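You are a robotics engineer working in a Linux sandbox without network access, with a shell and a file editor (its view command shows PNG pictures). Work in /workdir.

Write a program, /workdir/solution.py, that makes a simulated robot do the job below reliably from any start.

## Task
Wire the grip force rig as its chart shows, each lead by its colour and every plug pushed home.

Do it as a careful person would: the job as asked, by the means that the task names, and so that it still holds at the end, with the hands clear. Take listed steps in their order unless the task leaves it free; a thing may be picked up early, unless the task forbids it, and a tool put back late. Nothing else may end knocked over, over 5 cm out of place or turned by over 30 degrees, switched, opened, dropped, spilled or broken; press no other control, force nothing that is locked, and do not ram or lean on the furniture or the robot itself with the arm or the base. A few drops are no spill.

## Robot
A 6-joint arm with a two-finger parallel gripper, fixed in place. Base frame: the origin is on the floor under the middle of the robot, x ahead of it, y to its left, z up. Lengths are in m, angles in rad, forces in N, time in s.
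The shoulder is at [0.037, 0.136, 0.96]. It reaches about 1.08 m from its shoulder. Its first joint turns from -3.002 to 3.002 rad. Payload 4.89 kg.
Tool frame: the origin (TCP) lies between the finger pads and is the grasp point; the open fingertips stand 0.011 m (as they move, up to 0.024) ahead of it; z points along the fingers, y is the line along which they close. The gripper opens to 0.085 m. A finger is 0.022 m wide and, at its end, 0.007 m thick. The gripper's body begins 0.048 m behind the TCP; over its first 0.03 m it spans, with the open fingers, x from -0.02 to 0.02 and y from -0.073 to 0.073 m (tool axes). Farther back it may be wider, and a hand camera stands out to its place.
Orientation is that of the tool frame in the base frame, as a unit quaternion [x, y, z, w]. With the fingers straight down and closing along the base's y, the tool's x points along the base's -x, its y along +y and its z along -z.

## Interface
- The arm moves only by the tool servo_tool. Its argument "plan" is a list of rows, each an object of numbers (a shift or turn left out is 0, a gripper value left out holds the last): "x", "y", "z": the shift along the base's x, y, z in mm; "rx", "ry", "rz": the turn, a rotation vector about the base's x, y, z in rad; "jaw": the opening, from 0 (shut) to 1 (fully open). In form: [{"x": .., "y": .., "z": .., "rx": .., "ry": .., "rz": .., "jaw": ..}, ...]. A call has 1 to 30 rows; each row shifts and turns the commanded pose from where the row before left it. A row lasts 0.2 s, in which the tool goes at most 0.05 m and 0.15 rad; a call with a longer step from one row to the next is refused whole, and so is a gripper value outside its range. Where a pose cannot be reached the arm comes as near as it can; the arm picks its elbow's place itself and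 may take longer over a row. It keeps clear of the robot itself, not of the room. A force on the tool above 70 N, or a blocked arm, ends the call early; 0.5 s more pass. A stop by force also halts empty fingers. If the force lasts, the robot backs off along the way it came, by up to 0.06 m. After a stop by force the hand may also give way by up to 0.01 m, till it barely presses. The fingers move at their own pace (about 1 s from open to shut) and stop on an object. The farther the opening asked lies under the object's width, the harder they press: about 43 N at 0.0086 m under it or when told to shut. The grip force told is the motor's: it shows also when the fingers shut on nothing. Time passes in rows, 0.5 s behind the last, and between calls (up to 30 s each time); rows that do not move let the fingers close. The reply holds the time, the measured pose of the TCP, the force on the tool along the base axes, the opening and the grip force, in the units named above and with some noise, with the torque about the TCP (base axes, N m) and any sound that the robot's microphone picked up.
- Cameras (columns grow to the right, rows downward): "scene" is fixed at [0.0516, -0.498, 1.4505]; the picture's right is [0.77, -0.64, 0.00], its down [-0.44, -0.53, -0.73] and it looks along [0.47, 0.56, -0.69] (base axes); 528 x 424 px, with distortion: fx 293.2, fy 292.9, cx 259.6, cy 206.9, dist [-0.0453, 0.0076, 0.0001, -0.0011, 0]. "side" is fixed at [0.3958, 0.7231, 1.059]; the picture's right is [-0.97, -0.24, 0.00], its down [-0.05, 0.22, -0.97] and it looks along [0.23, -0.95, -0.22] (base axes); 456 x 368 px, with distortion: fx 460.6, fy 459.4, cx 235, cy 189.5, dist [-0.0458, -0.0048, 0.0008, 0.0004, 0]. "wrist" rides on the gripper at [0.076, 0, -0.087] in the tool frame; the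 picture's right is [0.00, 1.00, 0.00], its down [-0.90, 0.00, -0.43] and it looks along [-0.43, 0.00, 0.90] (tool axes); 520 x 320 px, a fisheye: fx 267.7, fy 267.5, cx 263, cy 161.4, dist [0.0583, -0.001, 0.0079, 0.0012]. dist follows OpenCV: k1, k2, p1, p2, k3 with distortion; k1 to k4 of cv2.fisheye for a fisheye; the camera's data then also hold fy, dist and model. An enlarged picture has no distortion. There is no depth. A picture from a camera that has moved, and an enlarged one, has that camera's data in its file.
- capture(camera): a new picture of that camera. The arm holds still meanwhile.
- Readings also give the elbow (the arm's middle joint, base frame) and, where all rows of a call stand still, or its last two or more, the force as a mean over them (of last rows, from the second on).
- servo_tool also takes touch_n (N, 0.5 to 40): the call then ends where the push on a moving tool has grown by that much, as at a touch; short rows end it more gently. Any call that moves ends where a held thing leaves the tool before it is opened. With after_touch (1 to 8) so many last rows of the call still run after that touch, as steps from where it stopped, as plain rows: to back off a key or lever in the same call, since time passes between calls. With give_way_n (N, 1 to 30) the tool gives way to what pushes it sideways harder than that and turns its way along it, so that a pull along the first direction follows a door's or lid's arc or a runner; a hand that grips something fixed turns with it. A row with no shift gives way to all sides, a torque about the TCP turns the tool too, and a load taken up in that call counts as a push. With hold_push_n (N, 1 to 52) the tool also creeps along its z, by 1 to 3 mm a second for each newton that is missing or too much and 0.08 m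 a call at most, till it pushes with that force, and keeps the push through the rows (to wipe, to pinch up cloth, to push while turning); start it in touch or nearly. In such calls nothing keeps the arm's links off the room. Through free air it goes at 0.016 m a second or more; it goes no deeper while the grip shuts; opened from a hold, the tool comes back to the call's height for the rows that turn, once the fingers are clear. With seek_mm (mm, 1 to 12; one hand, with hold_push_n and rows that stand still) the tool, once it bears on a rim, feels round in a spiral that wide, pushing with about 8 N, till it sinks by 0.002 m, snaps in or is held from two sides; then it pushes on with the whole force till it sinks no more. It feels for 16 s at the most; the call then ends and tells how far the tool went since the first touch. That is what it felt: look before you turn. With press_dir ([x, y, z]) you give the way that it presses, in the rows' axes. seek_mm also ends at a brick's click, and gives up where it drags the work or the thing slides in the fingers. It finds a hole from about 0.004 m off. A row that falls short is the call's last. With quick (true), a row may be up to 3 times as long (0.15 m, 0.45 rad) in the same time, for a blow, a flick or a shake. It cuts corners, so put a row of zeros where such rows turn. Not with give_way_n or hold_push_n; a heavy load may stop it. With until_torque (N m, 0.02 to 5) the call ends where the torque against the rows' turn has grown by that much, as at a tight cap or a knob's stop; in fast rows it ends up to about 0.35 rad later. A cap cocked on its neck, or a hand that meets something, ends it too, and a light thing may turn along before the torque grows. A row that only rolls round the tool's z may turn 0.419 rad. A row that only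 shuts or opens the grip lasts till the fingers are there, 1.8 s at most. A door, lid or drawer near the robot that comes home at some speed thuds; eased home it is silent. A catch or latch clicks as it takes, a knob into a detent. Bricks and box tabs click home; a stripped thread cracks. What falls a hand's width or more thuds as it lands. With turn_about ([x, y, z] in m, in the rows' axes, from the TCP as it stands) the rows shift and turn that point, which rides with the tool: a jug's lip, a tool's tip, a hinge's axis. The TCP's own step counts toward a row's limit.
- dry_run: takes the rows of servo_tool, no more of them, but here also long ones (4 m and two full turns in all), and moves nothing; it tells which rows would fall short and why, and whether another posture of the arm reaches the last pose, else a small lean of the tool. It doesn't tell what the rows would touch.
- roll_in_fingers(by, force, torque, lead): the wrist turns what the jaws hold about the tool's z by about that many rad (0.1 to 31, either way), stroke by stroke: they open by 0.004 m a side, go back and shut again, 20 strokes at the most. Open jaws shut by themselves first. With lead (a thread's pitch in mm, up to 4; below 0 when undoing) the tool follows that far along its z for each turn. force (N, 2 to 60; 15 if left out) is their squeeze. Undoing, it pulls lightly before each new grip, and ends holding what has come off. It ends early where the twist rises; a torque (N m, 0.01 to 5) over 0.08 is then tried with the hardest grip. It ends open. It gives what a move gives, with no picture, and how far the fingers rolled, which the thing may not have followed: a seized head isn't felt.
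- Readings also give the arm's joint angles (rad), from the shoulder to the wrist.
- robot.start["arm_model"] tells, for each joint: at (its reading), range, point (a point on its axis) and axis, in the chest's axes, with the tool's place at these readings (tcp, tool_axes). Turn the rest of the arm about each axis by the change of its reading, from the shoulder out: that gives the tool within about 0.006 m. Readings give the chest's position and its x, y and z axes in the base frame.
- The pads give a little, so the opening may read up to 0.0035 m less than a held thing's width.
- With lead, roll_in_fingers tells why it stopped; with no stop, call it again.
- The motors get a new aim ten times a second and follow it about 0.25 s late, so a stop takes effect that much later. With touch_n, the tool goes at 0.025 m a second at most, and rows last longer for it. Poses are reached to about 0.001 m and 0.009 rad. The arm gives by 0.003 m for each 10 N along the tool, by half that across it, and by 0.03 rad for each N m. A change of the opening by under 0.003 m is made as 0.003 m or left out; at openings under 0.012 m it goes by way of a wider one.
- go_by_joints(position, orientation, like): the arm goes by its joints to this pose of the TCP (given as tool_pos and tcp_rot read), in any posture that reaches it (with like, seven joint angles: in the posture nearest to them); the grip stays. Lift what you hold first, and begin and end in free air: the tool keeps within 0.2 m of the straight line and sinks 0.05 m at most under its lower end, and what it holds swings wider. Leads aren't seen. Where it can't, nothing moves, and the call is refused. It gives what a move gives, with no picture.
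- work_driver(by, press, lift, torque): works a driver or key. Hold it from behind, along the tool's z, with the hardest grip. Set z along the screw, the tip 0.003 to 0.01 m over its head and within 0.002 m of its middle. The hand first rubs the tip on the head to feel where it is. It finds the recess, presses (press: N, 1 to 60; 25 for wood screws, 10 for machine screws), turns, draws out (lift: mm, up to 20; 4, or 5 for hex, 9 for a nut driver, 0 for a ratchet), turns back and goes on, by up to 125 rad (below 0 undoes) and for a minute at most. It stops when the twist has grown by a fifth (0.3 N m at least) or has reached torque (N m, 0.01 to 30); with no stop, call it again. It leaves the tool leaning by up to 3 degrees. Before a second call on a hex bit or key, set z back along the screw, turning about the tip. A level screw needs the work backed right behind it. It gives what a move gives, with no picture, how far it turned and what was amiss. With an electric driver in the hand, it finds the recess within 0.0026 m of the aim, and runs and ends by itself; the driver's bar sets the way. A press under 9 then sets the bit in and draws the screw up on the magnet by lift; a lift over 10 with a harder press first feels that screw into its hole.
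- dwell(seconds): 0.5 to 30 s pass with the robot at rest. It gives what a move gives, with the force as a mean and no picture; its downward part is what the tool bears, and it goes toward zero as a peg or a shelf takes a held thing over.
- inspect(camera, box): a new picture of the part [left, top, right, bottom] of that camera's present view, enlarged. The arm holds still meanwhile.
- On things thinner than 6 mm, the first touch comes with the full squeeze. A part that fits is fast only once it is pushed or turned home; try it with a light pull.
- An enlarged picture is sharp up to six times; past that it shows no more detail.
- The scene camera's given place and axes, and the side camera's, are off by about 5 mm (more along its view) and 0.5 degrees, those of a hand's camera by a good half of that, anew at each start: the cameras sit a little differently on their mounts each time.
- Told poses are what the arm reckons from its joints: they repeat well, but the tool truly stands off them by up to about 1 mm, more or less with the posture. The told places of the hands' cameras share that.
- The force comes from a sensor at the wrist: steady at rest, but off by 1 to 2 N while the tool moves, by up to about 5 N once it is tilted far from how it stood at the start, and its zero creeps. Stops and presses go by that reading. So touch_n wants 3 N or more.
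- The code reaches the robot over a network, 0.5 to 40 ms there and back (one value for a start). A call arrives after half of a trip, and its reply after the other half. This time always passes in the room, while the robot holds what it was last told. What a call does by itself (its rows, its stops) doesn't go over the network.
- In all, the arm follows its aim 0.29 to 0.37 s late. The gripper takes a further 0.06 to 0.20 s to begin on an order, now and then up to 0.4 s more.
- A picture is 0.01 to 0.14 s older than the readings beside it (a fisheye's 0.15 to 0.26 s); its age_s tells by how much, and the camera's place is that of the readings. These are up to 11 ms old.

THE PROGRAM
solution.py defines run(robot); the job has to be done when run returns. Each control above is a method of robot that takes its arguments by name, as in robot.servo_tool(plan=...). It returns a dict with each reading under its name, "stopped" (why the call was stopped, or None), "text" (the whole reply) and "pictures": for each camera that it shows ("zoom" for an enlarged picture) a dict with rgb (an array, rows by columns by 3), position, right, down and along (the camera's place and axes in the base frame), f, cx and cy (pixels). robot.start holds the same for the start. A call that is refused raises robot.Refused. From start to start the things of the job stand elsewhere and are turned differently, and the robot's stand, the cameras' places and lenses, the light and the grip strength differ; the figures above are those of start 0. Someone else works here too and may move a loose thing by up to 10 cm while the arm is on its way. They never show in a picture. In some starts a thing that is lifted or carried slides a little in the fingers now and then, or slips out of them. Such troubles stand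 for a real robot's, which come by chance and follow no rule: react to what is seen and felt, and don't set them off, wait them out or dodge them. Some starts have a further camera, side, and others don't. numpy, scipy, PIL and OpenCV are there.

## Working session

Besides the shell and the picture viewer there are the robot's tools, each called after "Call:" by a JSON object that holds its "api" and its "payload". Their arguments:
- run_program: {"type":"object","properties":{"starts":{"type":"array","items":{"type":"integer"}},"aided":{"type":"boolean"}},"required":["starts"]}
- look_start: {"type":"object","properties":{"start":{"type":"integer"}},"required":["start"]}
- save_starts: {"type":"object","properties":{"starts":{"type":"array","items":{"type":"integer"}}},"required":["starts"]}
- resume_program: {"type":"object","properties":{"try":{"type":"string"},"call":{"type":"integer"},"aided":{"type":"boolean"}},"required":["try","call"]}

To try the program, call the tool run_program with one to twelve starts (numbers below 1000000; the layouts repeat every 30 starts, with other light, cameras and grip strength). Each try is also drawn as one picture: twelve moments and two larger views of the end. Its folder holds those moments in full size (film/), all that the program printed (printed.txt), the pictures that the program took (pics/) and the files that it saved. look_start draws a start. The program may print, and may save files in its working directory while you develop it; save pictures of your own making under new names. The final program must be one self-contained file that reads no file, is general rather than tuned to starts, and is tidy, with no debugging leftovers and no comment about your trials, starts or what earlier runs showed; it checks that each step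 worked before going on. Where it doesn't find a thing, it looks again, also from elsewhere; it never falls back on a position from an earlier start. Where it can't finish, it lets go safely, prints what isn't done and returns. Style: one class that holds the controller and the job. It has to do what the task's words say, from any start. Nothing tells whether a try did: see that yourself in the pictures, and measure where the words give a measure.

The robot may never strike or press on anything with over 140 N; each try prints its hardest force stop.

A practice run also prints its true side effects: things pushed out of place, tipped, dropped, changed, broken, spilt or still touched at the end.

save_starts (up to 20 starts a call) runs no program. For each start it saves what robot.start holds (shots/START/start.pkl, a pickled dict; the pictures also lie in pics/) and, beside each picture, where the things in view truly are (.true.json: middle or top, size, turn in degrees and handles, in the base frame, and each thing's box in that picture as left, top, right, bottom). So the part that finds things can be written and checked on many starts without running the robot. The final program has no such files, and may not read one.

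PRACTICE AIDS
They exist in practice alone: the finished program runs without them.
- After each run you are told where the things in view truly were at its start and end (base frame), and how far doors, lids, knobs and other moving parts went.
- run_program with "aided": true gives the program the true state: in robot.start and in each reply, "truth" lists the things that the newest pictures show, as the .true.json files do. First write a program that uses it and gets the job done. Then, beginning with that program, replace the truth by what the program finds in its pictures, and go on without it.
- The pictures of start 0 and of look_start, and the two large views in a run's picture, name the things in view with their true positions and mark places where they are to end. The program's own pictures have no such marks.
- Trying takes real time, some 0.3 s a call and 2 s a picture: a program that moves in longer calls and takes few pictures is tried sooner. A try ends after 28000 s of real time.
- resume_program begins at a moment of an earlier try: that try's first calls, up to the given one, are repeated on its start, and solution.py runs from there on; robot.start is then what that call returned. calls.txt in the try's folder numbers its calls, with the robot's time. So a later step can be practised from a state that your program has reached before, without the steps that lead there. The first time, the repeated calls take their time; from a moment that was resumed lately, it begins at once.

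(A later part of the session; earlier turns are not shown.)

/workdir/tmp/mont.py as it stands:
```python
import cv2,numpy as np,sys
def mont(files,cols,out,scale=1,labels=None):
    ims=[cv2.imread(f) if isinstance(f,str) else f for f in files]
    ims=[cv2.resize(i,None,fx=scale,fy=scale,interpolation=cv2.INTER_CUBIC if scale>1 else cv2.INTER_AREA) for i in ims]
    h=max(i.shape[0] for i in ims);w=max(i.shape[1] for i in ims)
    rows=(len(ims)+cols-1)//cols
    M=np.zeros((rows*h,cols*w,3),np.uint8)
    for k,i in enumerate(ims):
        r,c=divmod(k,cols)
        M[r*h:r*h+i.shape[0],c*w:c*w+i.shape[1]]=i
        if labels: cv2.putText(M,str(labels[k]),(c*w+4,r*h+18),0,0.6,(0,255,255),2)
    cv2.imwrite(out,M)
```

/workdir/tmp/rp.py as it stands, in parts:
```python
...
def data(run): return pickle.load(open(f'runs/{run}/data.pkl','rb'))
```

```bash
cd /workdir && cat tmp/lg2.sh; sh tmp/lg2.sh 016_start17 016_start23 016_start19 016_start27 016_start25 | cut -c1-220
```

```text
# only the unusual lines
for d in "$@"; do echo "== $d $(grep -m1 ky runs/$d/log.txt | awk '{print $(NF-2), $NF}') maxpush $(grep ' push ' runs/$d/log.txt | sed 's/.*\[ *-\([0-9]*\)\..*/\1/' | sort -n | tail -1)"; grep -v -e ' hole' -e ' see ' -e ky -e '  lay ' runs/$d/log.txt | awk '/ push /{ if ($0 ~ /SEEK|False/) print; next} / plug /{ if ($0 ~ / 0\/0( lean.*)?$/ && $0 !~ /CORD|None/) next} {print}' | cut -c1-210 | sed 's/stopped in row [0-9]*: the force on the tool changed.*/touch/'; done
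== 016_start17 7.794e-01 0.7795 maxpush 53
77 plug red None [0.249 0.033] -24 0.93 0/0
97   STOP 4 [0.286 0.102] 0.027 [-1. -0.  3.] 0.0121 touch
108 SETBACK drawn out red [0.248 0.033]
634 ENDED stopped in row 3: the held thing left the tool; the commanded pose is now the measured one [ 0.854  -0.0014  0.8038]
634   push 5.7/3 5.1/9 4.6/14 3.9/19 3.6/24 2.5/30 2.3/33 -9.9/0 [-33.   2.   9.] -0.002 False
646 PRESS (3, np.float64(0.006600000000000002))
658   hold failed 0.0 -0.0563980243550658 None
736   push 4.9/8 4.7/15 4.7/18 4.9/25 4.7/33 4.0/37 2.5/38 1.0/39 -0.8/39 -2.3/40 -5.0/39 -7.4/37 -7.2/3 [-40.  -3.   2.] -0.008 False
748 SETBACK slipped grey [0.296 0.118]
825 plug red 6 [0.376 0.069] -12 0.69 40/68
936 plug grey 3 [0.192 0.113] -93 0.78 CORD 63 0/30
951   STOP 5 [0.115 0.106] 0.03 [ 2. -3.  0.] 0.0031 touch
955   STOP 6 [0.121 0.117] 0.084 [ 3. -4. -2.] 0.0031 touch
959   STOP 4 [0.122 0.116] 0.03 [ 4. -5.  2.] 0.0031 touch
970 SETBACK drawn out grey [0.19 0.11]
1024 SETBACK askew grey [0.166 0.136]
1090   push 5.0/7 5.0/15 4.9/19 4.8/26 4.6/31 3.3/36 2.2/37 -0.9/33 -4.4/29 -4.5/33 -4.6/40 -4.7/48 -5.3/53 -4.5/5 -4.1/1 [-53.   1.   6.] -0.002 False
1102 SETBACK slipped grey [0.188 0.154]
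1116 plug grey 3 [0.183 0.068] 0 0.71 CORD 50 0/0
1142 SETBACK drawn out grey [0.184 0.068]
1172   hold failed 0.0025 -0.03369802435506586 None
1175   STOP 4 [0.2   0.083] 0.034 [ 0. -1.  1.] 0.0124 touch
1189 SETBACK missed grey [0.202 0.076]
1216 ENDED stopped in row 2: the force on the tool passed its limit at 70 N (the readings are from after the stop); the commanded pose is now the measured one [0.7886 0.0561 0.7743]
1216 FORCE stops so far: 1, the hardest at 70 N {} [0.7886 0.0561 0.7743]
1216   hold failed 0.0025 -0.03389802435506584 stopped in row 2: the force on the tool passed its limit at 70 N (the readings are from after the stop); the commanded pose is now the measured one
1227 SETBACK missed grey [0.214 0.07 ]
1242 plug grey 3 [0.223 0.074] -30 0.88 CORD 38 0/30
1266 SETBACK drawn out grey [0.221 0.074]
1357 check [6.6, None, -3.6, -2.8, -2.8, None, None, -3.2, -2.2, -2.4, -2.4, -2.0, -1.8, -1.8, -1.6, -1.4, -1.0]
== 016_start23 0.002 0.7763 maxpush 44
629 plug blue 5 [0.455 0.08 ] -30 0.63 CORD 93 0/30
654   STOP 4 [0.496 0.203] 0.026 [-0. -0.  2.] 0.0021 touch
665 SETBACK drawn out blue [0.449 0.081]
795   STOP 4 [0.511 0.105] 0.028 [ 1. -1.  3.] 0.0147 touch
806 SETBACK slipped blue [0.495 0.059]
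841   STOP 4 [0.53 0.1 ] 0.028 [-1.  0.  4.] 0.0164 touch
853 SETBACK held amiss blue [0.509 0.08 ]
875   STOP 4 [0.518 0.08 ] 0.033 [ 1. -2.  4.] 0.0231 touch
875   hold failed 0.0231 -0.03305931610037105 touch
886 SETBACK missed blue [0.513 0.075]
902 plug blue 5 [0.515 0.068] 45 0.87 CORD 48 0/30
936 SETBACK drawn out blue [0.516 0.067]
1013   push 8.4/7 8.3/15 8.3/19 8.0/25 6.8/28 6.1/30 5.2/34 4.6/37 3.5/40 2.2/42 0.8/44 -0.6/44 -3.2/44 -5.0/44 -11.9/33 -10.5/4 -10.8/2 [-44.   1.  -2.] -0.006 False
1025 SETBACK slipped blue [0.571 0.09 ]
1040 plug blue 5 [0.433 0.053] 30 0.93 CORD 63 0/30
1064 SETBACK drawn out blue [0.435 0.05 ]
1092   hold failed 0.0133 -0.02975931610037108 None
1103 SETBACK missed blue [0.443 0.076]
1120 plug blue 5 [0.439 0.08 ] 63 0.94 CORD 83 0/30
1160 SETBACK drawn out blue [0.443 0.079]
1189   hold failed 0.0133 -0.024959316100371054 None
1200 SETBACK missed blue [0.488 0.087]
1225   hold failed 0.0133 -0.029459316100371113 None
1236 SETBACK missed blue [0.487 0.087]
1252 plug blue 5 [0.485 0.091] 33 0.83 CORD 48 0/30
1289 SETBACK drawn out blue [0.487 0.088]
1324   STOP 4 [0.515 0.131] 0.028 [ 0. -0.  2.] 0.0161 touch
1335 SETBACK held amiss blue [0.512 0.1  ]
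1363   hold failed 0.0133 -0.028959316100371058 None
1374 SETBACK missed blue [0.517 0.117]
1400   hold failed 0.0133 -0.0285593161003711 None
1411 SETBACK missed blue [0.506 0.101]
1426 plug blue 5 [0.503 0.1  ] 39 0.89 CORD 68 0/30
1464 SETBACK drawn out blue [0.504 0.1  ]
1492   hold failed 0.0129 -0.025759316100371077 None
1503 SETBACK missed blue [0.551 0.11 ]
1528   hold failed 0.0129 -0.02875931610037108 None
1539 SETBACK missed blue [0.551 0.11 ]
1554 plug blue 5 [0.552 0.11 ] -12 0.9 CORD 38 0/30
1590 SETBACK drawn out blue [0.552 0.11 ]
1618   hold failed 0.0129 -0.024859316100371065 None
1629 SETBACK missed blue [0.563 0.117]
1656   hold failed 0.0129 -0.029459316100371113 None
1668 SETBACK missed blue [0.561 0.117]
1682 plug blue 5 [0.562 0.117] -12 0.89 CORD 58 0/30
1718 SETBACK drawn out blue [0.561 0.117]
1720 heard: thud
1749   STOP 4 [0.591 0.162] 0.039 [ 0. -0.  0.] 0.0227 touch
1749   hold failed 0.0227 -0.0386593161003711 touch
1760 SETBACK missed blue [0.591 0.163]
1812   STOP 4 [0.564 0.189] 0.033 [ 0. -0.  0.] 0.0147 touch
1822 SETBACK askew blue [0.594 0.165]
1850   hold failed 0.0129 -0.024959316100371054 None
1861 SETBACK missed blue [0.564 0.146]
1890   hold failed 0.0129 -0.029259316100371136 None
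1901 SETBACK missed blue [0.564 0.145]
1917 plug blue 5 [0.565 0.147] -33 0.91 None
1917 SETBACK no grip blue [0.564 0.146]
1942   hold failed 0.0129 -0.025859316100371066 None
1953 SETBACK missed blue [0.568 0.148]
1982   hold failed 0.0129 -0.028259316100371135 None
1993 SETBACK missed blue [0.564 0.145]
2009 plug blue 5 [0.566 0.148] -36 0.91 CORD 64 0/30
2021   hold failed 0.0 -0.026259316100371133 None
2032 SETBACK cord missed blue [0.564 0.145]
2050 plug blue 5 [0.591 0.141] -48 0.85 0/28
2112   push 6.1/7 5.5/10 5.3/17 5.3/24 5.2/28 4.8/34 2.3/34 1.1/35 -1.4/34 -3.7/35 -5.7/34 -7.7/33 -7.2/6 -6.4/2 [-35.   1.   2.] -0.006 False
2124 SETBACK slipped blue [0.591 0.14 ]
2140 plug blue 5 [0.45  0.084] -33 0.74 CORD 81 0/30
2153   STOP 4 [0.429 0.163] 0.036 [ 0. -0.  1.] 0.0123 touch
2153   hold failed 0.0123 -0.03645931610037112 touch
2164 SETBACK cord missed blue [0.452 0.083]
2179 plug blue 5 [0.456 0.08 ] -27 0.69 None
2179 SETBACK no grip blue [0.456 0.08 ]
2195 plug blue 5 [0.456 0.08 ] -27 0.7 CORD 78 0/30
2230 SETBACK drawn out blue [0.454 0.082]
2259   hold failed 0.0129 -0.025659316100371088 None
2270 SETBACK missed blue [0.533 0.135]
2299   hold failed 0.0133 -0.02875931610037108 None
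2310 SETBACK missed blue [0.533 0.135]
== 016_start19 7.791e-01 0.7795 maxpush 30
76 plug grey None [0.235 0.028] -9 0.85 0/0
112 SETBACK drawn out grey [0.235 0.027]
401 plug red 4 [0.249 0.062] 45 0.93 CORD 113 0/30
426   STOP 6 [0.41  0.202] 0.086 [ 3. -1. -0.] 0.0023 touch
436   STOP 4 [0.411 0.201] 0.091 [ 2. -0. -1.] 0.0125 touch
452 SETBACK drawn out red [0.249 0.061]
466 plug grey 1 [0.182 0.082] 24 0.76 30/58
661   push 13.1/7 13.0/12 12.9/18 12.9/4 13.0/2 SEEK3.6/8 3.5/6 3.2/10 1.7/13 -0.2/13 -1.8/14! -2.0/20 -1.8/5 -1.7/0 [-20.   4.   5.] -0.056 True
686 plug blue None [0.56  0.074] 36 0.95 0/0
720 SETBACK drawn out blue [0.56  0.074]
937   push 11.5/7 11.4/12 11.5/5 11.8/0 SEEK4.7/7 4.6/6 4.5/10 3.2/16 2.2/21 2.1/23 -1.0/23 -2.3/24! -2.6/30 -2.2/1 [-30.   1.   9.] -0.074 True
968 check [-2.4, -2.6, -2.8, -2.2, -2.4, -1.4, -1.6, -0.8, -1.6, -1.2]
== 016_start27 7.786e-01 0.7769 maxpush 39
491 plug red None [0.202 0.06 ] 12 0.92 0/0
521 SETBACK drawn out red [0.202 0.059]
536 plug black 2 [0.107 0.137] -42 0.9 0/28
612 plug red None [0.299 0.04 ] 6 0.93 0/0
646 SETBACK drawn out red [0.299 0.039]
714 SETBACK slipped grey [0.273 0.212]
808 plug red 4 [0.182 0.098] 6 0.79 20/20
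879 plug red 6 [0.277 0.065] 84 0.84 CORD 120 0/30
901   STOP 6 [0.329 0.194] 0.085 [ 4.  0. -0.] 0.0028 touch
904   STOP 4 [0.328 0.193] 0.032 [2. 0. 1.] 0.0028 touch
915 SETBACK drawn out red [0.278 0.065]
930 plug red 6 [0.256 0.072] 21 0.88 0/28
1009 check [-2.6, -1.4, -1.8, -1.2, -1.8, -1.2, -1.6, -1.6, -1.4, -1.4]
== 016_start25 7.791e-01 0.7773 maxpush 24
355 plug red None [0.298 0.05 ] -3 0.92 0/0
389 SETBACK drawn out red [0.298 0.049]
618 plug red None [0.398 0.052] -3 0.94 0/0
652 SETBACK drawn out red [0.398 0.052]
870 check [-2.4, -3.0, -2.6, -2.4, -2.2, -1.6, -2.0, -1.6, -1.6, -2.0]
```

```bash
cd /workdir && cat runs/016_start17/log.txt | grep -v ' hole' | cut -c1-200 | sed 's/stopped in row [0-9]*: the force on the tool changed.*/touch/'
```

```text
59 kykydedeww [8.645e-01 2.640e-01 7.794e-01 3.000e-04] 0.7795
77 plug red None [0.249 0.033] -24 0.93 0/0
85   lay [0.285 0.095]
97   STOP 4 [0.286 0.102] 0.027 [-1. -0.  3.] 0.0121 touch
108 SETBACK drawn out red [0.248 0.033]
125 plug black 2 [0.083 0.043] 36 0.9 0/0
134   see 20.5 19.1: [20.1 20. ] 0.0127 [19.5, 0.5, 19.5, 90]
150   see 20.5 19.1: [20.2 20. ] 0.0127 [19.0, -0.2, 19.9, 90]
166   push 4.2/1 3.7/7 2.4/10 -0.1/9! -1.6/13 -1.6/17 -1.5/3 [-17.   2.   3.] -0.002 True
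194 plug black 0 [0.006 0.1  ] 57 0.9 0/0
207   see 20.5 19.6: [19.6 19.5] 0.0127 [18.5, -0.2, 20.0, 90]
216   see 20.5 19.6: [19.6 19.5] 0.0127 [18.7, 0.1, 20.2, 90]
233   push 4.5/3 4.0/8 2.8/11 2.0/14 -1.6/10! -1.8/15 -1.6/3 -1.5/-1 [-15.   1.   1.] 0.004 True
257 plug yellow 8 [0.654 0.071] -21 0.93 0/0
266   see 20.5 20.2: [20. 20.] 0.0121 [19.1, 0.3, 20.6, 90]
278   see 20.5 20.2: [19.8 19.7] 0.0121 [18.4, -0.2, 20.9, 90]
294   push 3.8/2 2.7/9 1.0/9 -0.7/9! -1.7/14 -1.8/20 -1.5/1 [-20.   4.   2.] -0.002 True
323 plug yellow 9 [0.743 0.105] -36 0.95 0/0
332   see 20.5 18.9: [20.5 20.5] 0.0121 [19.9, 0.0, 19.3, 90]
346   see 20.5 18.9: [20.5 20.5] 0.0121 [19.4, -0.2, 19.1, 90]
365   push 6.3/2 5.5/4 4.5/7 3.5/10 2.8/13 0.5/13 -1.4/14! -1.4/21 -1.2/-0 [-21.   6.   1.] -0.006 True
389 plug blue 7 [0.565 0.132] 21 0.94 0/0
402   see 20.5 18.8: [20.4 20.2] 0.0149 [19.9, 0.5, 18.7, 90]
416   see 20.5 18.8: [20.5 20.5] 0.0149 [20.1, -0.1, 19.5, 90]
436   push 6.2/0 5.7/5 4.8/8 4.0/13 2.9/17 2.8/22 -1.0/18! -1.0/22 -0.8/3 -0.8/-0 [-22.   2.   4.] 0.002 True
460 plug blue 5 [0.455 0.139] 48 0.94 0/0
469   see 20.5 18.9: [21.2 21.1] 0.0149 [19.9, 0.2, 18.8, 90]
485   see 20.5 18.9: [21.1 20.9] 0.0149 [19.8, 0.5, 19.4, 90]
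499   push 3.4/3 3.1/9 1.7/10 -0.4/10! -1.6/13 -1.6/22 -1.4/-0 [-22.   3.   4.] -0.0 True
523 plug red 4 [0.287 0.093] -24 0.93 0/0
536   see 20.5 19.0: [20.7 20.6] 0.0121 [19.5, 0.4, 19.4, 90]
546   see 20.5 19.0: [20.7 20.6] 0.0121 [19.5, -0.3, 19.6, 90]
565   push 10.2/2 8.2/3 6.5/3 5.0/4 3.7/7 2.8/11 0.5/9 -1.3/10! -1.3/17 -1.2/2 [-17.   3.   3.] -0.002 True
589 plug grey 3 [0.363 0.154] -6 0.92 crowded 0/0
602   see 20.5 23.8: [20.5 20.5] 0.0167 [19.5, 0.0, 24.2, 90]
618   see 20.5 23.8: [20.5 20.3] 0.0167 [19.3, -0.3, 24.5, 90]
634 ENDED stopped in row 3: the held thing left the tool; the commanded pose is now the measured one [ 0.854  -0.0014  0.8038]
634   push 5.7/3 5.1/9 4.6/14 3.9/19 3.6/24 2.5/30 2.3/33 -9.9/0 [-33.   2.   9.] -0.002 False
646 PRESS (3, np.float64(0.006600000000000002))
658   hold failed 0.0 -0.0563980243550658 None
684 plug grey 1 [0.296 0.12 ] -108 0.91 0/0
694   see 20.5 21.2: [20.9 23.7] 0.0167 [17.2, -0.2, 20.6, 85]
713   see 20.5 21.2: [20.9 23.8] 0.017 [17.4, -0.2, 19.9, 85]
736   push 4.9/8 4.7/15 4.7/18 4.9/25 4.7/33 4.0/37 2.5/38 1.0/39 -0.8/39 -2.3/40 -5.0/39 -7.4/37 -7.2/3 [-40.  -3.   2.] -0.008 False
748 SETBACK slipped grey [0.296 0.118]
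763 plug grey 1 [0.116 0.034] 0 0.91 0/0
772   see 20.5 19.7: [24.3 22.6] 0.017 [20.3, 0.0, 18.1, 85]
783   see 20.5 19.7: [24.2 27.4] 0.017 [20.8, 0.3, 18.8, 85]
802   push 5.0/4 4.1/9 3.9/14 3.8/20 3.4/27 2.6/33 -2.0/27 -3.3/24! -3.5/30 -3.2/3 [-33.  -2.   5.] -0.006 True
825 plug red 6 [0.376 0.069] -12 0.69 40/68
844   see 20.5 19.2: [20.  19.9] 0.0121 [19.2, 0.1, 19.3, 90]
860   see 20.5 19.2: [19.4 20. ] 0.0121 [19.1, 0.2, 19.3, 92]
879   push 9.6/2 8.2/3 6.2/3 4.5/5 3.0/8 1.6/9 -0.9/8! -1.3/13 -1.1/3 -1.1/-0 [-13.   2.  -0.] -0.008 True
936 plug grey 3 [0.192 0.113] -93 0.78 CORD 63 0/30
951   STOP 5 [0.115 0.106] 0.03 [ 2. -3.  0.] 0.0031 touch
951   lay [0.158 0.138]
955   STOP 6 [0.121 0.117] 0.084 [ 3. -4. -2.] 0.0031 touch
959   STOP 4 [0.122 0.116] 0.03 [ 4. -5.  2.] 0.0031 touch
970 SETBACK drawn out grey [0.19 0.11]
990 plug grey 3 [0.164 0.137] -129 0.92 0/0
1000   see 20.5 20.8: [21.9 25.2] 0.0167 [18.5, -0.0, 20.2, 88]
1000   lay [0.182 0.153]
1024 SETBACK askew grey [0.166 0.136]
1039 plug grey 3 [0.187 0.156] -60 0.9 0/0
1048   see 20.5 21.0: [22.7 23.3] 0.0177 [19.7, -0.5, 19.4, 90]
1065   see 20.5 21.0: [22.4 23. ] 0.0177 [19.6, 0.1, 19.2, 90]
1090   push 5.0/7 5.0/15 4.9/19 4.8/26 4.6/31 3.3/36 2.2/37 -0.9/33 -4.4/29 -4.5/33 -4.6/40 -4.7/48 -5.3/53 -4.5/5 -4.1/1 [-53.   1.   6.] -0.002 False
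1102 SETBACK slipped grey [0.188 0.154]
1116 plug grey 3 [0.183 0.068] 0 0.71 CORD 50 0/0
1131   lay [0.224 0.095]
1142 SETBACK drawn out grey [0.184 0.068]
1158 plug grey 3 [0.202 0.077] -27 0.87 crowded 0/0
1172   hold failed 0.0025 -0.03369802435506586 None
1175   STOP 4 [0.2   0.083] 0.034 [ 0. -1.  1.] 0.0124 touch
1189 SETBACK missed grey [0.202 0.076]
1204 plug grey 3 [0.213 0.073] -30 0.88 crowded 0/0
1216 ENDED stopped in row 2: the force on the tool passed its limit at 70 N (the readings are from after the stop); the commanded pose is now the measured one [0.7886 0.0561 0.7743]
1216 FORCE stops so far: 1, the hardest at 70 N {} [0.7886 0.0561 0.7743]
1216   hold failed 0.0025 -0.03389802435506584 stopped in row 2: the force on the tool passed its limit at 70 N (the readings are from after the stop); the commanded pose is now the measured one
1227 SETBACK missed grey [0.214 0.07 ]
1242 plug grey 3 [0.223 0.074] -30 0.88 CORD 38 0/30
1256   lay [0.234 0.095]
1266 SETBACK drawn out grey [0.221 0.074]
1283 plug grey 3 [0.217 0.112] -69 0.92 0/0
1296   see 20.5 20.6: [20.9 21. ] 0.0167 [19.1, -0.3, 21.0, 90]
1311   see 20.5 20.6: [20.7 20.6] 0.017 [19.7, 0.5, 21.2, 90]
1327   push 5.8/3 5.1/9 4.4/13 2.4/15 2.2/20 -2.0/18! -2.1/21 -1.8/1 [-21.   1.   4.] 0.002 True
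1357 check [6.6, None, -3.6, -2.8, -2.8, None, None, -3.2, -2.2, -2.4, -2.4, -2.0, -1.8, -1.8, -1.6, -1.4, -1.0]
```

```bash
cd /workdir && cat runs/016_start23/log.txt | grep -v ' hole' | awk '$1>550 && $1<1130' | cut -c1-200 | sed 's/stopped in row [0-9]*: the force on the tool changed.*/touch/'; cat src/p1.py | head -90
```

```text
558 plug black 2 [0.069 0.129] -33 0.92 0/0
571   see 20.5 19.4: [18.5 18.5] 0.0129 [19.1, 0.7, 18.8, 90]
589   see 20.5 19.4: [18.2 18.5] 0.0129 [18.9, -0.6, 18.5, 90]
605   push 4.3/2 3.7/8 2.9/10 0.5/9 -1.1/12! -1.2/17 -1.0/3 [-17.  -1.   2.] -0.002 True
629 plug blue 5 [0.455 0.08 ] -30 0.63 CORD 93 0/30
641   lay [0.496 0.11 ]
654   STOP 4 [0.496 0.203] 0.026 [-0. -0.  2.] 0.0021 touch
665 SETBACK drawn out blue [0.449 0.081]
682 plug blue 7 [0.529 0.154] -66 0.94 0/0
691   see 20.5 20.0: [20.5 20.7] 0.0147 [20.9, 0.7, 18.9, 90]
707   see 20.5 20.0: [19.4 20.6] 0.0147 [20.5, -0.3, 19.1, 93]
726   push 4.8/3 4.1/8 2.9/10 0.5/10! -0.9/12 -1.0/16 -0.8/4 -0.7/3 -0.6/0 [-16.   0.   0.] -0.006 True
753 plug blue 5 [0.492 0.063] 105 0.92 0/0
762   see 24.5 18.5: [27.1 26.7] 0.0147 [23.0, -0.0, 11.4, 67]
782   see 24.5 18.5: [29.1 29. ] 0.0147 [24.2, -0.2, 11.0, 66]
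782   lay [0.512 0.095]
795   STOP 4 [0.511 0.105] 0.028 [ 1. -1.  3.] 0.0147 touch
806 SETBACK slipped blue [0.495 0.059]
821 plug blue 5 [0.507 0.08 ] 48 0.84 0/0
832   see 20.5 18.4: [13.3 12.9] 0.0164 [18.2, -1.3, 13.3, 75]
832   lay [0.53  0.095]
841   STOP 4 [0.53 0.1 ] 0.028 [-1.  0.  4.] 0.0164 touch
853 SETBACK held amiss blue [0.509 0.08 ]
867 plug blue 5 [0.514 0.076] 33 0.78 crowded 0/0
875   STOP 4 [0.518 0.08 ] 0.033 [ 1. -2.  4.] 0.0231 touch
875   hold failed 0.0231 -0.03305931610037105 touch
886 SETBACK missed blue [0.513 0.075]
902 plug blue 5 [0.515 0.068] 45 0.87 CORD 48 0/30
914   lay [0.536 0.095]
936 SETBACK drawn out blue [0.516 0.067]
952 plug blue 5 [0.571 0.09 ] -18 0.85 0/0
965   see 22.5 19.2: [24.9 25.5] 0.0161 [21.8, -0.1, 16.1, 88]
984   see 22.5 19.2: [24.9 25.5] 0.0161 [21.6, -0.0, 16.2, 88]
1013   push 8.4/7 8.3/15 8.3/19 8.0/25 6.8/28 6.1/30 5.2/34 4.6/37 3.5/40 2.2/42 0.8/44 -0.6/44 -3.2/44 -5.0/44 -11.9/33 -10.5/4 -10.8/2 [-44.   1.  -2.] -0.006 False
1025 SETBACK slipped blue [0.571 0.09 ]
1040 plug blue 5 [0.433 0.053] 30 0.93 CORD 63 0/30
1053   lay [0.529 0.146]
1064 SETBACK drawn out blue [0.435 0.05 ]
1080 plug blue 5 [0.438 0.078] 42 0.92 crowded 0/0
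1092   hold failed 0.0133 -0.02975931610037108 None
1103 SETBACK missed blue [0.443 0.076]
1120 plug blue 5 [0.439 0.08 ] 63 0.94 CORD 83 0/30
"""Wires the grip force rig: reads the chart, finds sockets and plugs, and pushes each plug home."""
from functools import lru_cache
from itertools import product
from types import SimpleNamespace

import cv2
import numpy as np
from numpy.lib.stride_tricks import sliding_window_view
from scipy.ndimage import map_coordinates
from scipy.optimize import least_squares
from scipy.spatial.transform import Rotation

UP = np.array([0.0, 0.0, 1.0])
FULL_OPENING = 0.085
FINGER_REACH = 0.0238       # nearly shut fingertips, ahead of the TCP
FINGER_WIDTH = 0.022
PAD_REACH = 0.019           # where the pads bear on a plug, ahead of the TCP
ARM_ROOT = np.array([0.06, 0.0, 0.96])      # on the first joint's axis, level with the shoulder
ARM_LENGTH = 0.817          # upper arm and forearm
WRIST_LINKS = (0.134, 0.1, 0.242)           # out of the arm's plane, on to the tool's axis, on to the TCP

# The rig, from its left end as the robot faces it.
SOCKET_AT = np.array([0.0, 0.110, 0.215, 0.265, 0.315, 0.365, 0.460, 0.550, 0.604, 0.697])
SOCKET_KIND = ["barrel", "flat", "barrel", "flat", "jack", "square", "jack", "square", "jack", "jack"]
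HOLE_SIZE = {"barrel": (0.0066, 0.0066), "flat": (0.0134, 0.0057), "square": (0.0132, 0.0091),
             "jack": (0.0046, 0.0046)}
SOCKET_HEIGHT = 0.039       # over the table
RAIL_OUT = 0.009            # the rail under the boxes stands out this far
MARKER_AT = np.array([0.110, 0.460, 0.697])     # the teal, purple and orange boxes
MARKER_HUE = ((156, 200, 0.38), (245, 300, 0.25), (14, 36, 0.68))   # hue range and least saturation


# ---------------------------------------------------------------- geometry

def heading(yaw):
    return np.array([np.cos(yaw), np.sin(yaw), 0.0])


def leftward(yaw):
    return np.array([-np.sin(yaw), np.cos(yaw), 0.0])


def wrap(angle):
    return (angle + np.pi) % (2 * np.pi) - np.pi


def hand_turn(yaw, pitch=0.0):
    """Fingers down and closing across the heading; a positive pitch swings them toward the heading."""
    return Rotation.from_euler("ZY", [yaw, np.pi - pitch])


def arm_bearing(place):
    """The yaw of the arm's plane when the wrist is over that place."""
    x, y, _ = place - ARM_ROOT
    return np.arctan2(y, x) - np.arcsin(min(WRIST_LINKS[0] / np.hypot(x, y), 1))


def reach_to_spare(place, yaw, pitch):
    """How much further the arm could be stretched when the tool has that pose."""
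    aside, link, tool = WRIST_LINKS
    fingers = hand_turn(yaw, pitch).apply(UP)
    wrist = place - tool * fingers
    across = leftward(arm_bearing(wrist))
    outward = np.cross(fingers, across)
    return ARM_LENGTH - np.linalg.norm(wrist - ARM_ROOT - aside * across - link * outward / np.linalg.norm(outward))


def within_reach(place, yaw, pitch):
    """The place, drawn in toward the robot as far as the arm needs."""
    for share in np.linspace(1, 0.5, 250):
        nearer = place * np.array([share, share, 1])
        if reach_to_spare(nearer, yaw, pitch) > 0.002:
            break
    return nearer


def tcp_for(point, yaw, lean):
    """The TCP's place when the pads are over a point and the lowest corner of the fingers is level with it."""
    return (point + (FINGER_REACH * np.cos(lean) + FINGER_WIDTH / 2 * np.sin(lean)) * UP
            - PAD_REACH * np.sin(lean) * heading(yaw))


def least_lean(*stops):
    """The least pitch of the hand with which the fingers reach all these (point, yaw); None if none will do."""
    for lean in span(0, 0.5, 0.05):
        if all(reach_to_spare(tcp_for(point, yaw, lean), yaw, lean) > 0.008 for point, yaw in stops):
            return lean
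    return None
```

```bash
cd /workdir && cat src/p3.py
```

```text
# ---------------------------------------------------------------- where to take hold and where to lay down

GRIP_BEHIND_FRONT = (0.0205, 0.019, 0.0225, 0.0245)     # grips that keep the hand off the boxes as a plug goes home
GRIP_PLAY = 0.008           # how much wider than a thing the fingers come down
CARRY_HEIGHT = 0.085        # of the TCP over the table
CLEAR_HEIGHT = 0.11         # the fingers pass over the boxes
FREE_HEIGHT = 0.21          # no plugged cord reaches the hand


def area_in(top, layer, spot, angle, ahead, left):
    """Square millimetres of a layer within two spans ahead of and to the left of a spot."""
    spots = spots_round(spot, angle, span(*ahead, MAP_STEP)[:, None], span(*left, MAP_STEP))
    return sample(top, layer, spots).sum()


def under_fingers(top, layer, spot, angle, width, run_up=0.0):
    inner, outer = width / 2 + 0.002, (width + GRIP_PLAY) / 2 + 0.008
    length = (-FINGER_WIDTH / 2 - 0.001 - run_up, FINGER_WIDTH / 2 + 0.001)
    return max(area_in(top, layer, spot, angle, length, side) for side in ((inner, outer), (-outer, -inner)))


def things_of(top, colours):
    return np.maximum.reduce([np.zeros_like(top.seen)] + [top.things[colour] for colour in colours])


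def hand_fits(spot, angle, width, seated):
    """Whether the hand can stand on that spot clear of the boxes and of the plugs in their sockets."""
    half = (width + GRIP_PLAY) / 2
    for deep, wide, plug_out in ((0.022, half + 0.027, BODY_LENGTH + SLEEVE_LENGTH), (0.017, half + 0.043, BODY_LENGTH)):
        hand = spots_round(spot, angle, span(-deep, deep, 0.002)[:, None], span(-wide, wide, 0.002)).reshape(-1, 2)
        by_plug = (abs(hand[:, :1] - SOCKET_AT[list(seated)]) < 0.01).any(axis=1)
        if np.any(hand[:, 1] < np.where(by_plug, plug_out + 0.002, 0.002)):
            return False
    return True


def run_up_to(top, hanging, spot, angle, width, seated):
    """How far behind a spot the fingers must come down to slide in under hanging cords; None if they cannot."""
    half = (width + GRIP_PLAY) / 2 + 0.009
    for run_up in span(0, 0.08, 0.005):
        landing = spots_round(spot, angle, -run_up, 0)
        if not hand_fits(landing, angle, width, seated) or under_fingers(top, top.bulky, spot, angle, width, run_up) > 12:
            return None
        if area_in(top, hanging, landing, angle, (-0.015, 0.016), (-half, half)) < 12:
            return run_up
    return None


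def way_back_is_free(top, hanging, spot, angle, width, start, end, seated):
    half = (width + GRIP_PLAY) / 2 + 0.009
    return (hand_fits(spots_round(spot, angle, -end, 0), angle, width, seated)
            and area_in(top, hanging, spot, angle, (-end - 0.015, -start), (-half, half)) < 12)


def body_grip(top, plug, seated):
    """A grip on the plug's body that will do for pushing it home, or None.

    The cords of seated plugs hang in the air, unless this lead lies on them; the others lie on the table.
    """
    width, others = PLUGS[plug.kind].width, set(COLOURS) - {plug.colour}
    hung = {colour for colour in others & set(seated.values()) if not lies_under(top, colour, plug.colour)}
    hanging, lying = things_of(top, hung), things_of(top, others - hung)
    if area_in(top, lying, plug.spot, plug.angle, (-0.018, 0.012), (0.001 - width / 2, width / 2 - 0.001)) > 30:
        return None
    lying, grips = np.maximum(lying, top.things[plug.colour]), []
    for behind in GRIP_BEHIND_FRONT:
        spot = spots_round(plug.spot, plug.angle, BODY_LENGTH / 2 - behind, 0)
        run_up = run_up_to(top, hanging, spot, plug.angle, width, seated)
        if run_up is not None:
            over_front = min(area_in(top, hanging, spot, plug.angle, (0, 0.034), side)
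                             for side in ((width / 2 + 0.002, width / 2 + 0.007), (-width / 2 - 0.007, -width / 2 - 0.002)))
            further = 0.028 * (run_up > 0 or over_front > 10)
            further *= way_back_is_free(top, hanging, spot, plug.angle, width, run_up, run_up + further, seated)
            grips.append(SimpleNamespace(spot=spot, angle=plug.angle, width=width, to_plug=behind - BODY_LENGTH / 2,
                                         crowded=under_fingers(top, lying, spot, plug.angle, width) > 10,
                                         run_up=run_up, back_out=run_up + further))
    return min(grips, key=lambda grip: (grip.crowded, grip.run_up > 0), default=None)


def cord_course(top, plug):
    """Spots along the cord from the plug on, each with the angle back toward the plug."""
    spot, angle, course = spots_round(plug.spot, plug.angle, -BODY_LENGTH / 2 - SLEEVE_LENGTH, 0), plug.angle, []
    bends = np.linspace(-0.4, 0.4, 17)
    for _ in range(30):
        fits = [sample(top, top.shares[plug.colour], spots_round(spot, angle + bend, -span(0.003, 0.016, 0.001), 0))
                .mean() - 0.15 * abs(bend) for bend in bends]
        if max(fits) < 0.15:
            break
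        angle = angle + bends[np.argmax(fits)]
        spot = spots_round(spot, angle, -0.005, 0)
        course.append((spot, angle))
    return course


def cord_grips(top, plug, seated):
    """Free places on the cord by which the plug can be drawn out, the nearest to it first."""
    foreign, grips = things_of(top, set(COLOURS) - {plug.colour}), []
    hanging = things_of(top, set(seated.values()) - {plug.colour})
    for spot, angle in cord_course(top, plug)[2:]:
        on_cord = area_in(top, top.shares[plug.colour], spot, angle, (-0.008, 0.008), (-0.002, 0.002)) > 40
        in_the_way = (under_fingers(top, top.clutter, spot, angle, CORD_WIDTH + 0.002)
                      + area_in(top, foreign, spot, angle, (-0.013, 0.013), (-0.005, 0.005)))
        if on_cord and in_the_way < 12 and hand_fits(spot, angle, CORD_WIDTH, seated):
            back_out = 0.03 * way_back_is_free(top, hanging, spot, angle, CORD_WIDTH, 0, 0.03, seated)
            grips.append(SimpleNamespace(spot=spot, angle=angle, width=CORD_WIDTH, crowded=False, run_up=0.0,
                                         back_out=back_out, to_plug=np.linalg.norm(plug.spot - spot)))
    return grips


def free_spot(top, plug, tethers):
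    """An open spot near a plug to lay it on, within the reach of each tether (spot, length)."""
    mess = np.maximum(things_of(top, set(COLOURS) - {plug.colour}), 1 - top.seen)
    own = top.things[plug.colour] * (np.linalg.norm(top.spots - plug.spot, axis=-1) > 0.07)
    under_plug, under_hand = (np.sqrt(abs(cv2.blur(np.maximum(mess, 0.3 * own), size))) for size in ((28, 60), (60, 84)))
    way = top.spots - plug.spot
    cost = under_plug + 0.7 * under_hand + 1.7 * np.linalg.norm(way, axis=-1) + 4 * np.maximum(0.015 - way[..., 1], 0)
    cost += (top.spots[..., 1] < 0.095) | (top.spots[..., 1] > 0.2)
    for anchor, length in tethers:
        cost += 20 * np.maximum(np.linalg.norm(top.spots - anchor, axis=-1) - length, 0)
    return top.spots[np.unravel_index(cost.argmin(), cost.shape)]


def lies_under(top, colour, other):
    """Whether the other lead lies across this one: it then joins two pieces that show of it."""
    own = cv2.dilate((top.shares[colour] > 0.5).astype(np.uint8), np.ones((2, 2), np.uint8))
    over = cv2.dilate((top.things[other] > 0.5).astype(np.uint8), np.ones((7, 7), np.uint8))
    apart, joined = (cv2.connectedComponents(mask)[1][top.things[colour] > 0.5] for mask in (own, own | over))
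    large = np.bincount(apart)[apart] > 60
    return len(set(apart[large])) > len(set(joined[large]))


def shuts_in(socket, plug):
    """Whether a plug in that socket would leave the hand no room at this loose one."""
    spot = spots_round(plug.spot, plug.angle, -0.003, 0)
    return not hand_fits(spot, plug.angle, PLUGS[plug.kind].width, [socket])


def under_loop(plug, sockets):
    """Whether a lead that hangs between those sockets would pass over or round this loose plug."""
    return SOCKET_AT[sockets[0]] - 0.02 < plug.spot[0] < SOCKET_AT[sockets[1]] + 0.02 and plug.spot[1] < 0.16
```

```bash
cd /workdir && cat src/p4.py; cat tmp/rp.py
```

```text
# ---------------------------------------------------------------- a plug in the fingers

TOP_LENGTH = 0.0285         # of the body's top, from the bright bevel at its rear to its front
MOST_PUSH = 50.0
ARM_STIFFNESS = 3300.0      # N for each m, along the push
MOST_GOES = 45
SURVEY_SHIFTS = ((0.0, 0.0), (0.1, -0.06), (-0.1, -0.06), (0.15, 0.05), (-0.15, 0.05))


def standing_out(view, rig, socket, colour):
    """How far a plug stands out from its socket, seen from over its cord; None if no plug of that colour is there."""
    shape, mouth = PLUGS[SOCKET_KIND[socket]], np.array([SOCKET_AT[socket], 0.0])
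    top = top_view([view], rig, mouth + (-0.05, 0.017), mouth + (0.05, 0.085), {}, SOCKET_HEIGHT - shape.height / 2)
    outs = span(0.019, 0.048, 0.0002)
    across = span(-shape.width / 2 - 0.003, shape.width / 2 + 0.003, MAP_STEP)
    widths = MAP_STEP * sample(top, top.shares[colour], spots_round(mouth, 0, -outs[:, None], across)).sum(axis=1)
    body = np.median(widths[:30])
    if body < 0.4 * shape.width:
        return None
    return outs[30 + np.argmax(widths[30:] < 0.75 * body)] - BODY_LENGTH


def held_edges(view, top_middle, yaw, shape):
    """How far ahead of their expected middle the rear bevel and the front of a held plug's top show."""
    step = 0.0001
    aheads = span(-0.024, 0.024, step)
    image, _, _ = rectify(view, top_middle, leftward(yaw), heading(yaw),
                          span(-shape.width / 2 + 0.002, shape.width / 2 - 0.002, 0.0002), aheads)
    slope = np.gradient(cv2.GaussianBlur(np.log(image + 12), (0, 0), 2.5), axis=0) / (step * 1000)
    dimming = -np.percentile(slope.max(axis=2) + slope.min(axis=2), 65, axis=1) / 2
    change = np.linalg.norm(slope, axis=2).mean(axis=1)
    excess = abs(aheads - aheads[:, None] - TOP_LENGTH)
    merit = np.outer(dimming + 0.02, np.sqrt(change)) * (excess < 0.0045) * (1 + 0.5 * (excess < 0.0006))
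    return aheads[list(np.unravel_index(merit.argmax(), merit.shape))]
import sys,glob,json,pickle;sys.path.insert(0,'/workdir/tmp')
from mont import *
from lib import *
np.set_printoptions(precision=3,suppress=True,linewidth=170)
def pic(f):
    d=json.load(open(f[:-4]+'.json')); d['rgb']=cv2.imread(f)[...,::-1].copy(); return d
def calls(run):
    return [(int(l.split()[0]),float(l.split()[1]),l.split()[3]) for l in open(f'runs/{run}/calls.txt')]
def zooms(run,t0,t1):
    F=sorted(glob.glob(f'runs/{run}/pics/*_zoom.png'),key=lambda f:int(f.split('/')[-1].split('_')[0]))
    C=[c for c in calls(run) if c[2]=='inspect']
    if len(F)!=len(C): print('count',len(F),len(C))
    return [f for f,c in zip(F,C) if t0<=c[1]<=t1]
def data(run): return pickle.load(open(f'runs/{run}/data.pkl','rb'))
```

```bash
cd /workdir && cat tmp/mont.py; ls runs/016_start23 | head -120 | tr '\n' ' '; grep -v ' hole' runs/016_start23/log.txt | awk '$1>2030 && $1<2130' | cut -c1-200
```

```text
import cv2,numpy as np,sys
def mont(files,cols,out,scale=1,labels=None):
    ims=[cv2.imread(f) if isinstance(f,str) else f for f in files]
    ims=[cv2.resize(i,None,fx=scale,fy=scale,interpolation=cv2.INTER_CUBIC if scale>1 else cv2.INTER_AREA) for i in ims]
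    h=max(i.shape[0] for i in ims);w=max(i.shape[1] for i in ims)
    rows=(len(ims)+cols-1)//cols
    M=np.zeros((rows*h,cols*w,3),np.uint8)
    for k,i in enumerate(ims):
        r,c=divmod(k,cols)
        M[r*h:r*h+i.shape[0],c*w:c*w+i.shape[1]]=i
        if labels: cv2.putText(M,str(labels[k]),(c*w+4,r*h+18),0,0.6,(0,255,255),2)
    cv2.imwrite(out,M)
calls.txt data.pkl film film.png log.txt pics printed.txt solution.py top0043.png top0070.png top0078.png top0141.png top0149.png top0212.png top0217.png top0276.png top0280.png top0350.png top0354.png top0414.png top0420.png top0480.png top0487.png top0551.png top0558.png top0624.png top0629.png top0674.png top0682.png top0745.png top0753.png top0815.png top0821.png top0862.png top0867.png top0896.png top0902.png top0945.png top0952.png top1035.png top1040.png top1074.png top1080.png top1114.png top1120.png top1170.png top1176.png top1210.png top1216.png top1246.png top1252.png top1298.png top1303.png top1344.png top1350.png top1384.png top1389.png top1421.png top1426.png top1473.png top1479.png top1512.png top1518.png top1548.png top1554.png top1598.png top1604.png top1638.png top1643.png top1676.png top1682.png top1727.png top1738.png top1774.png top1784.png top1831.png top1838.png top1870.png top1876.png top1910.png top1917.png top1927.png top1933.png top1962.png top1969.png top2003.png top2009.png top2043.png top2050.png top2134.png top2140.png top2174.png top2179.png top2190.png top2195.png top2240.png top2245.png top2279.png top2285.png 2032 SETBACK cord missed blue [0.564 0.145]
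2050 plug blue 5 [0.591 0.141] -48 0.85 0/28
2066   see 20.5 19.0: [25.9 25.6] 0.0168 [21.3, 0.0, 14.5, 81]
2087   see 20.5 19.0: [28.1 25.5] 0.0168 [20.6, -0.9, 14.9, 81]
2112   push 6.1/7 5.5/10 5.3/17 5.3/24 5.2/28 4.8/34 2.3/34 1.1/35 -1.4/34 -3.7/35 -5.7/34 -7.7/33 -7.2/6 -6.4/2 [-35.   1.   2.] -0.006 False
2124 SETBACK slipped blue [0.591 0.14 ]
```

```bash
cd /workdir && cat > tmp/t20.py <<'E'
from rp import *
run=sys.argv[1]; t0,t1=float(sys.argv[2]),float(sys.argv[3])
D=data(run); ims=[]
for d in D:
    if 'time' in d and t0<=d['time']<=t1:
        for k in ('close','pic'):
            if k in d:
                im=cv2.resize(d[k]['rgb'][...,::-1],(320,320),interpolation=cv2.INTER_AREA).copy()
                cv2.putText(im,f"{k} {d['time']}",(4,18),0,.6,(0,0,255),2); ims.append(im)
while len(ims)%5: ims.append(ims[0]*0)
cv2.imwrite('tmp/m.png',np.vstack([np.hstack(ims[i:i+5]) for i in range(0,len(ims),5)]))
print(len(ims))
E
python tmp/t20.py 016_start23 620 1130
```

```text
20
```

View /workdir/tmp/m.png

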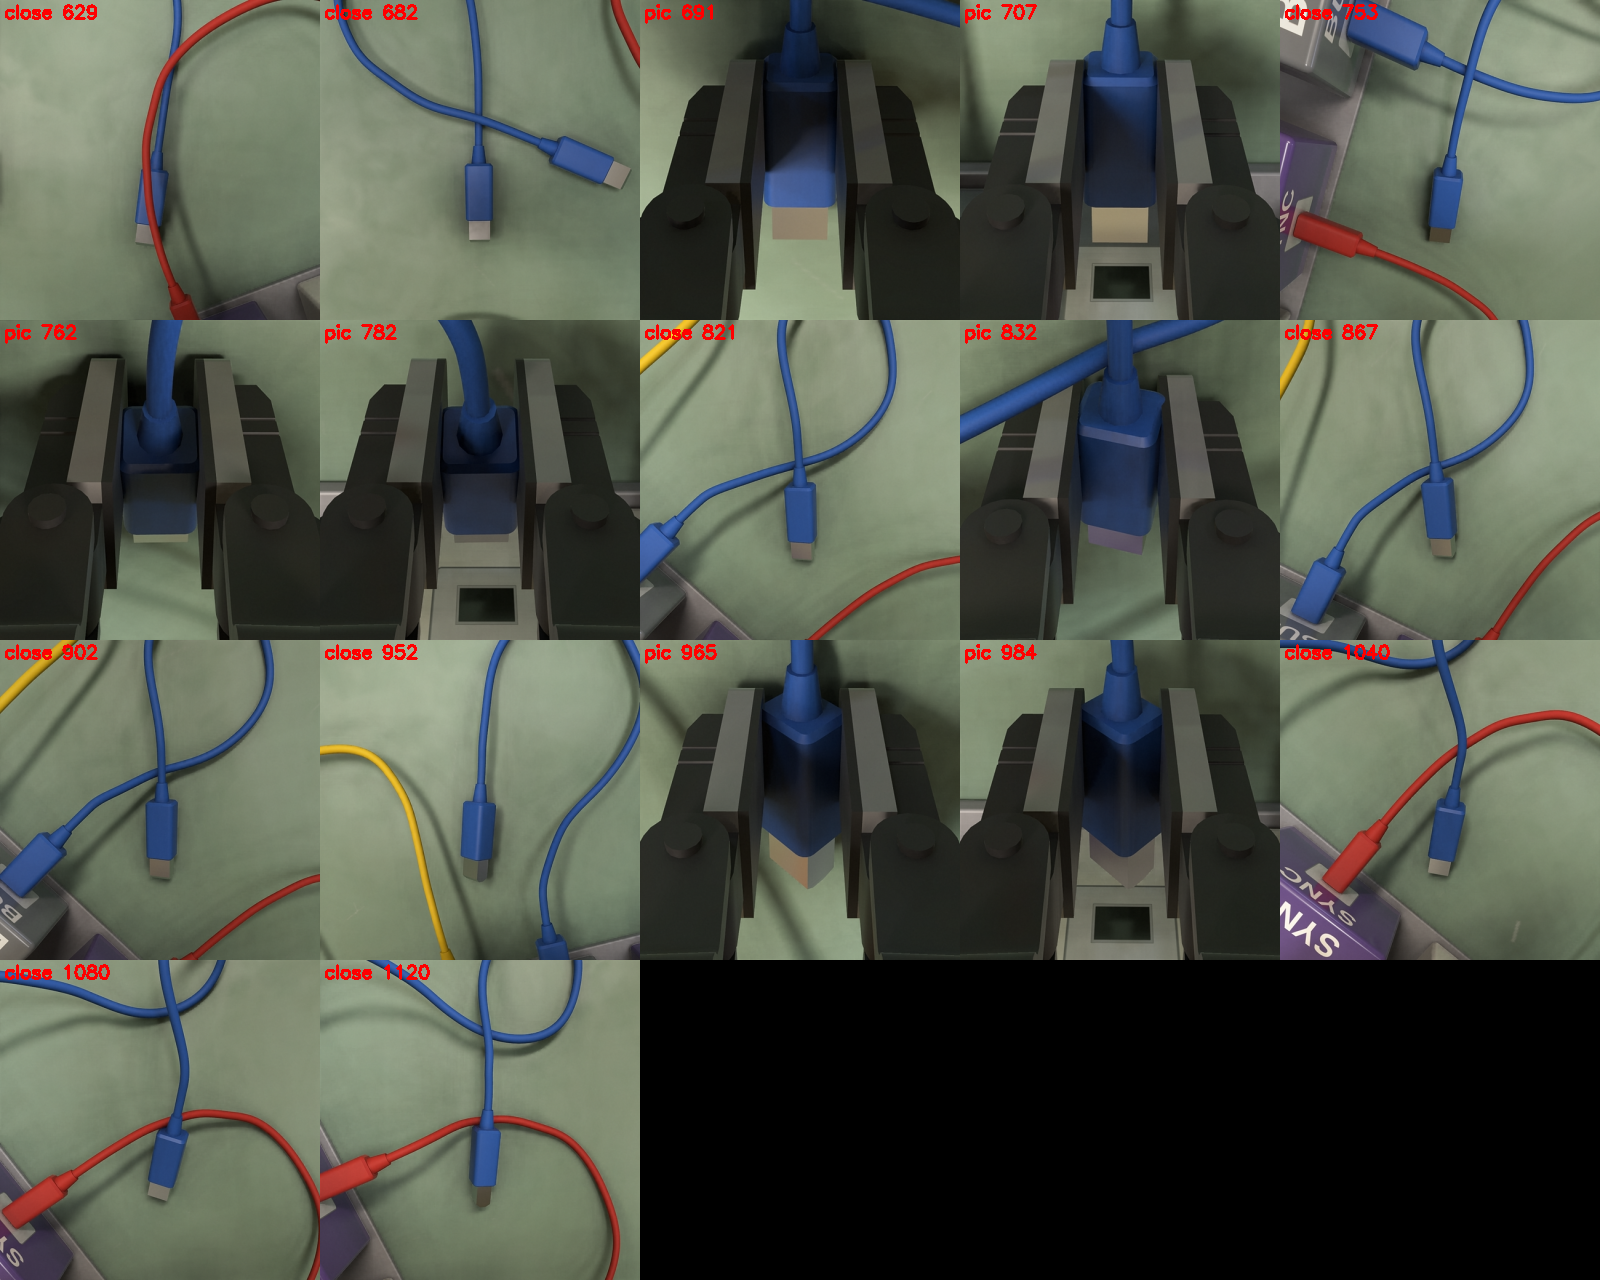

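```bash
cd /workdir && python tmp/t20.py 016_start17 585 1215 && python - <<'E'
import cv2
im=cv2.imread('/workdir/tmp/m.png'); print(im.shape)
E
```

```text
25
(1600, 1600, 3)
```

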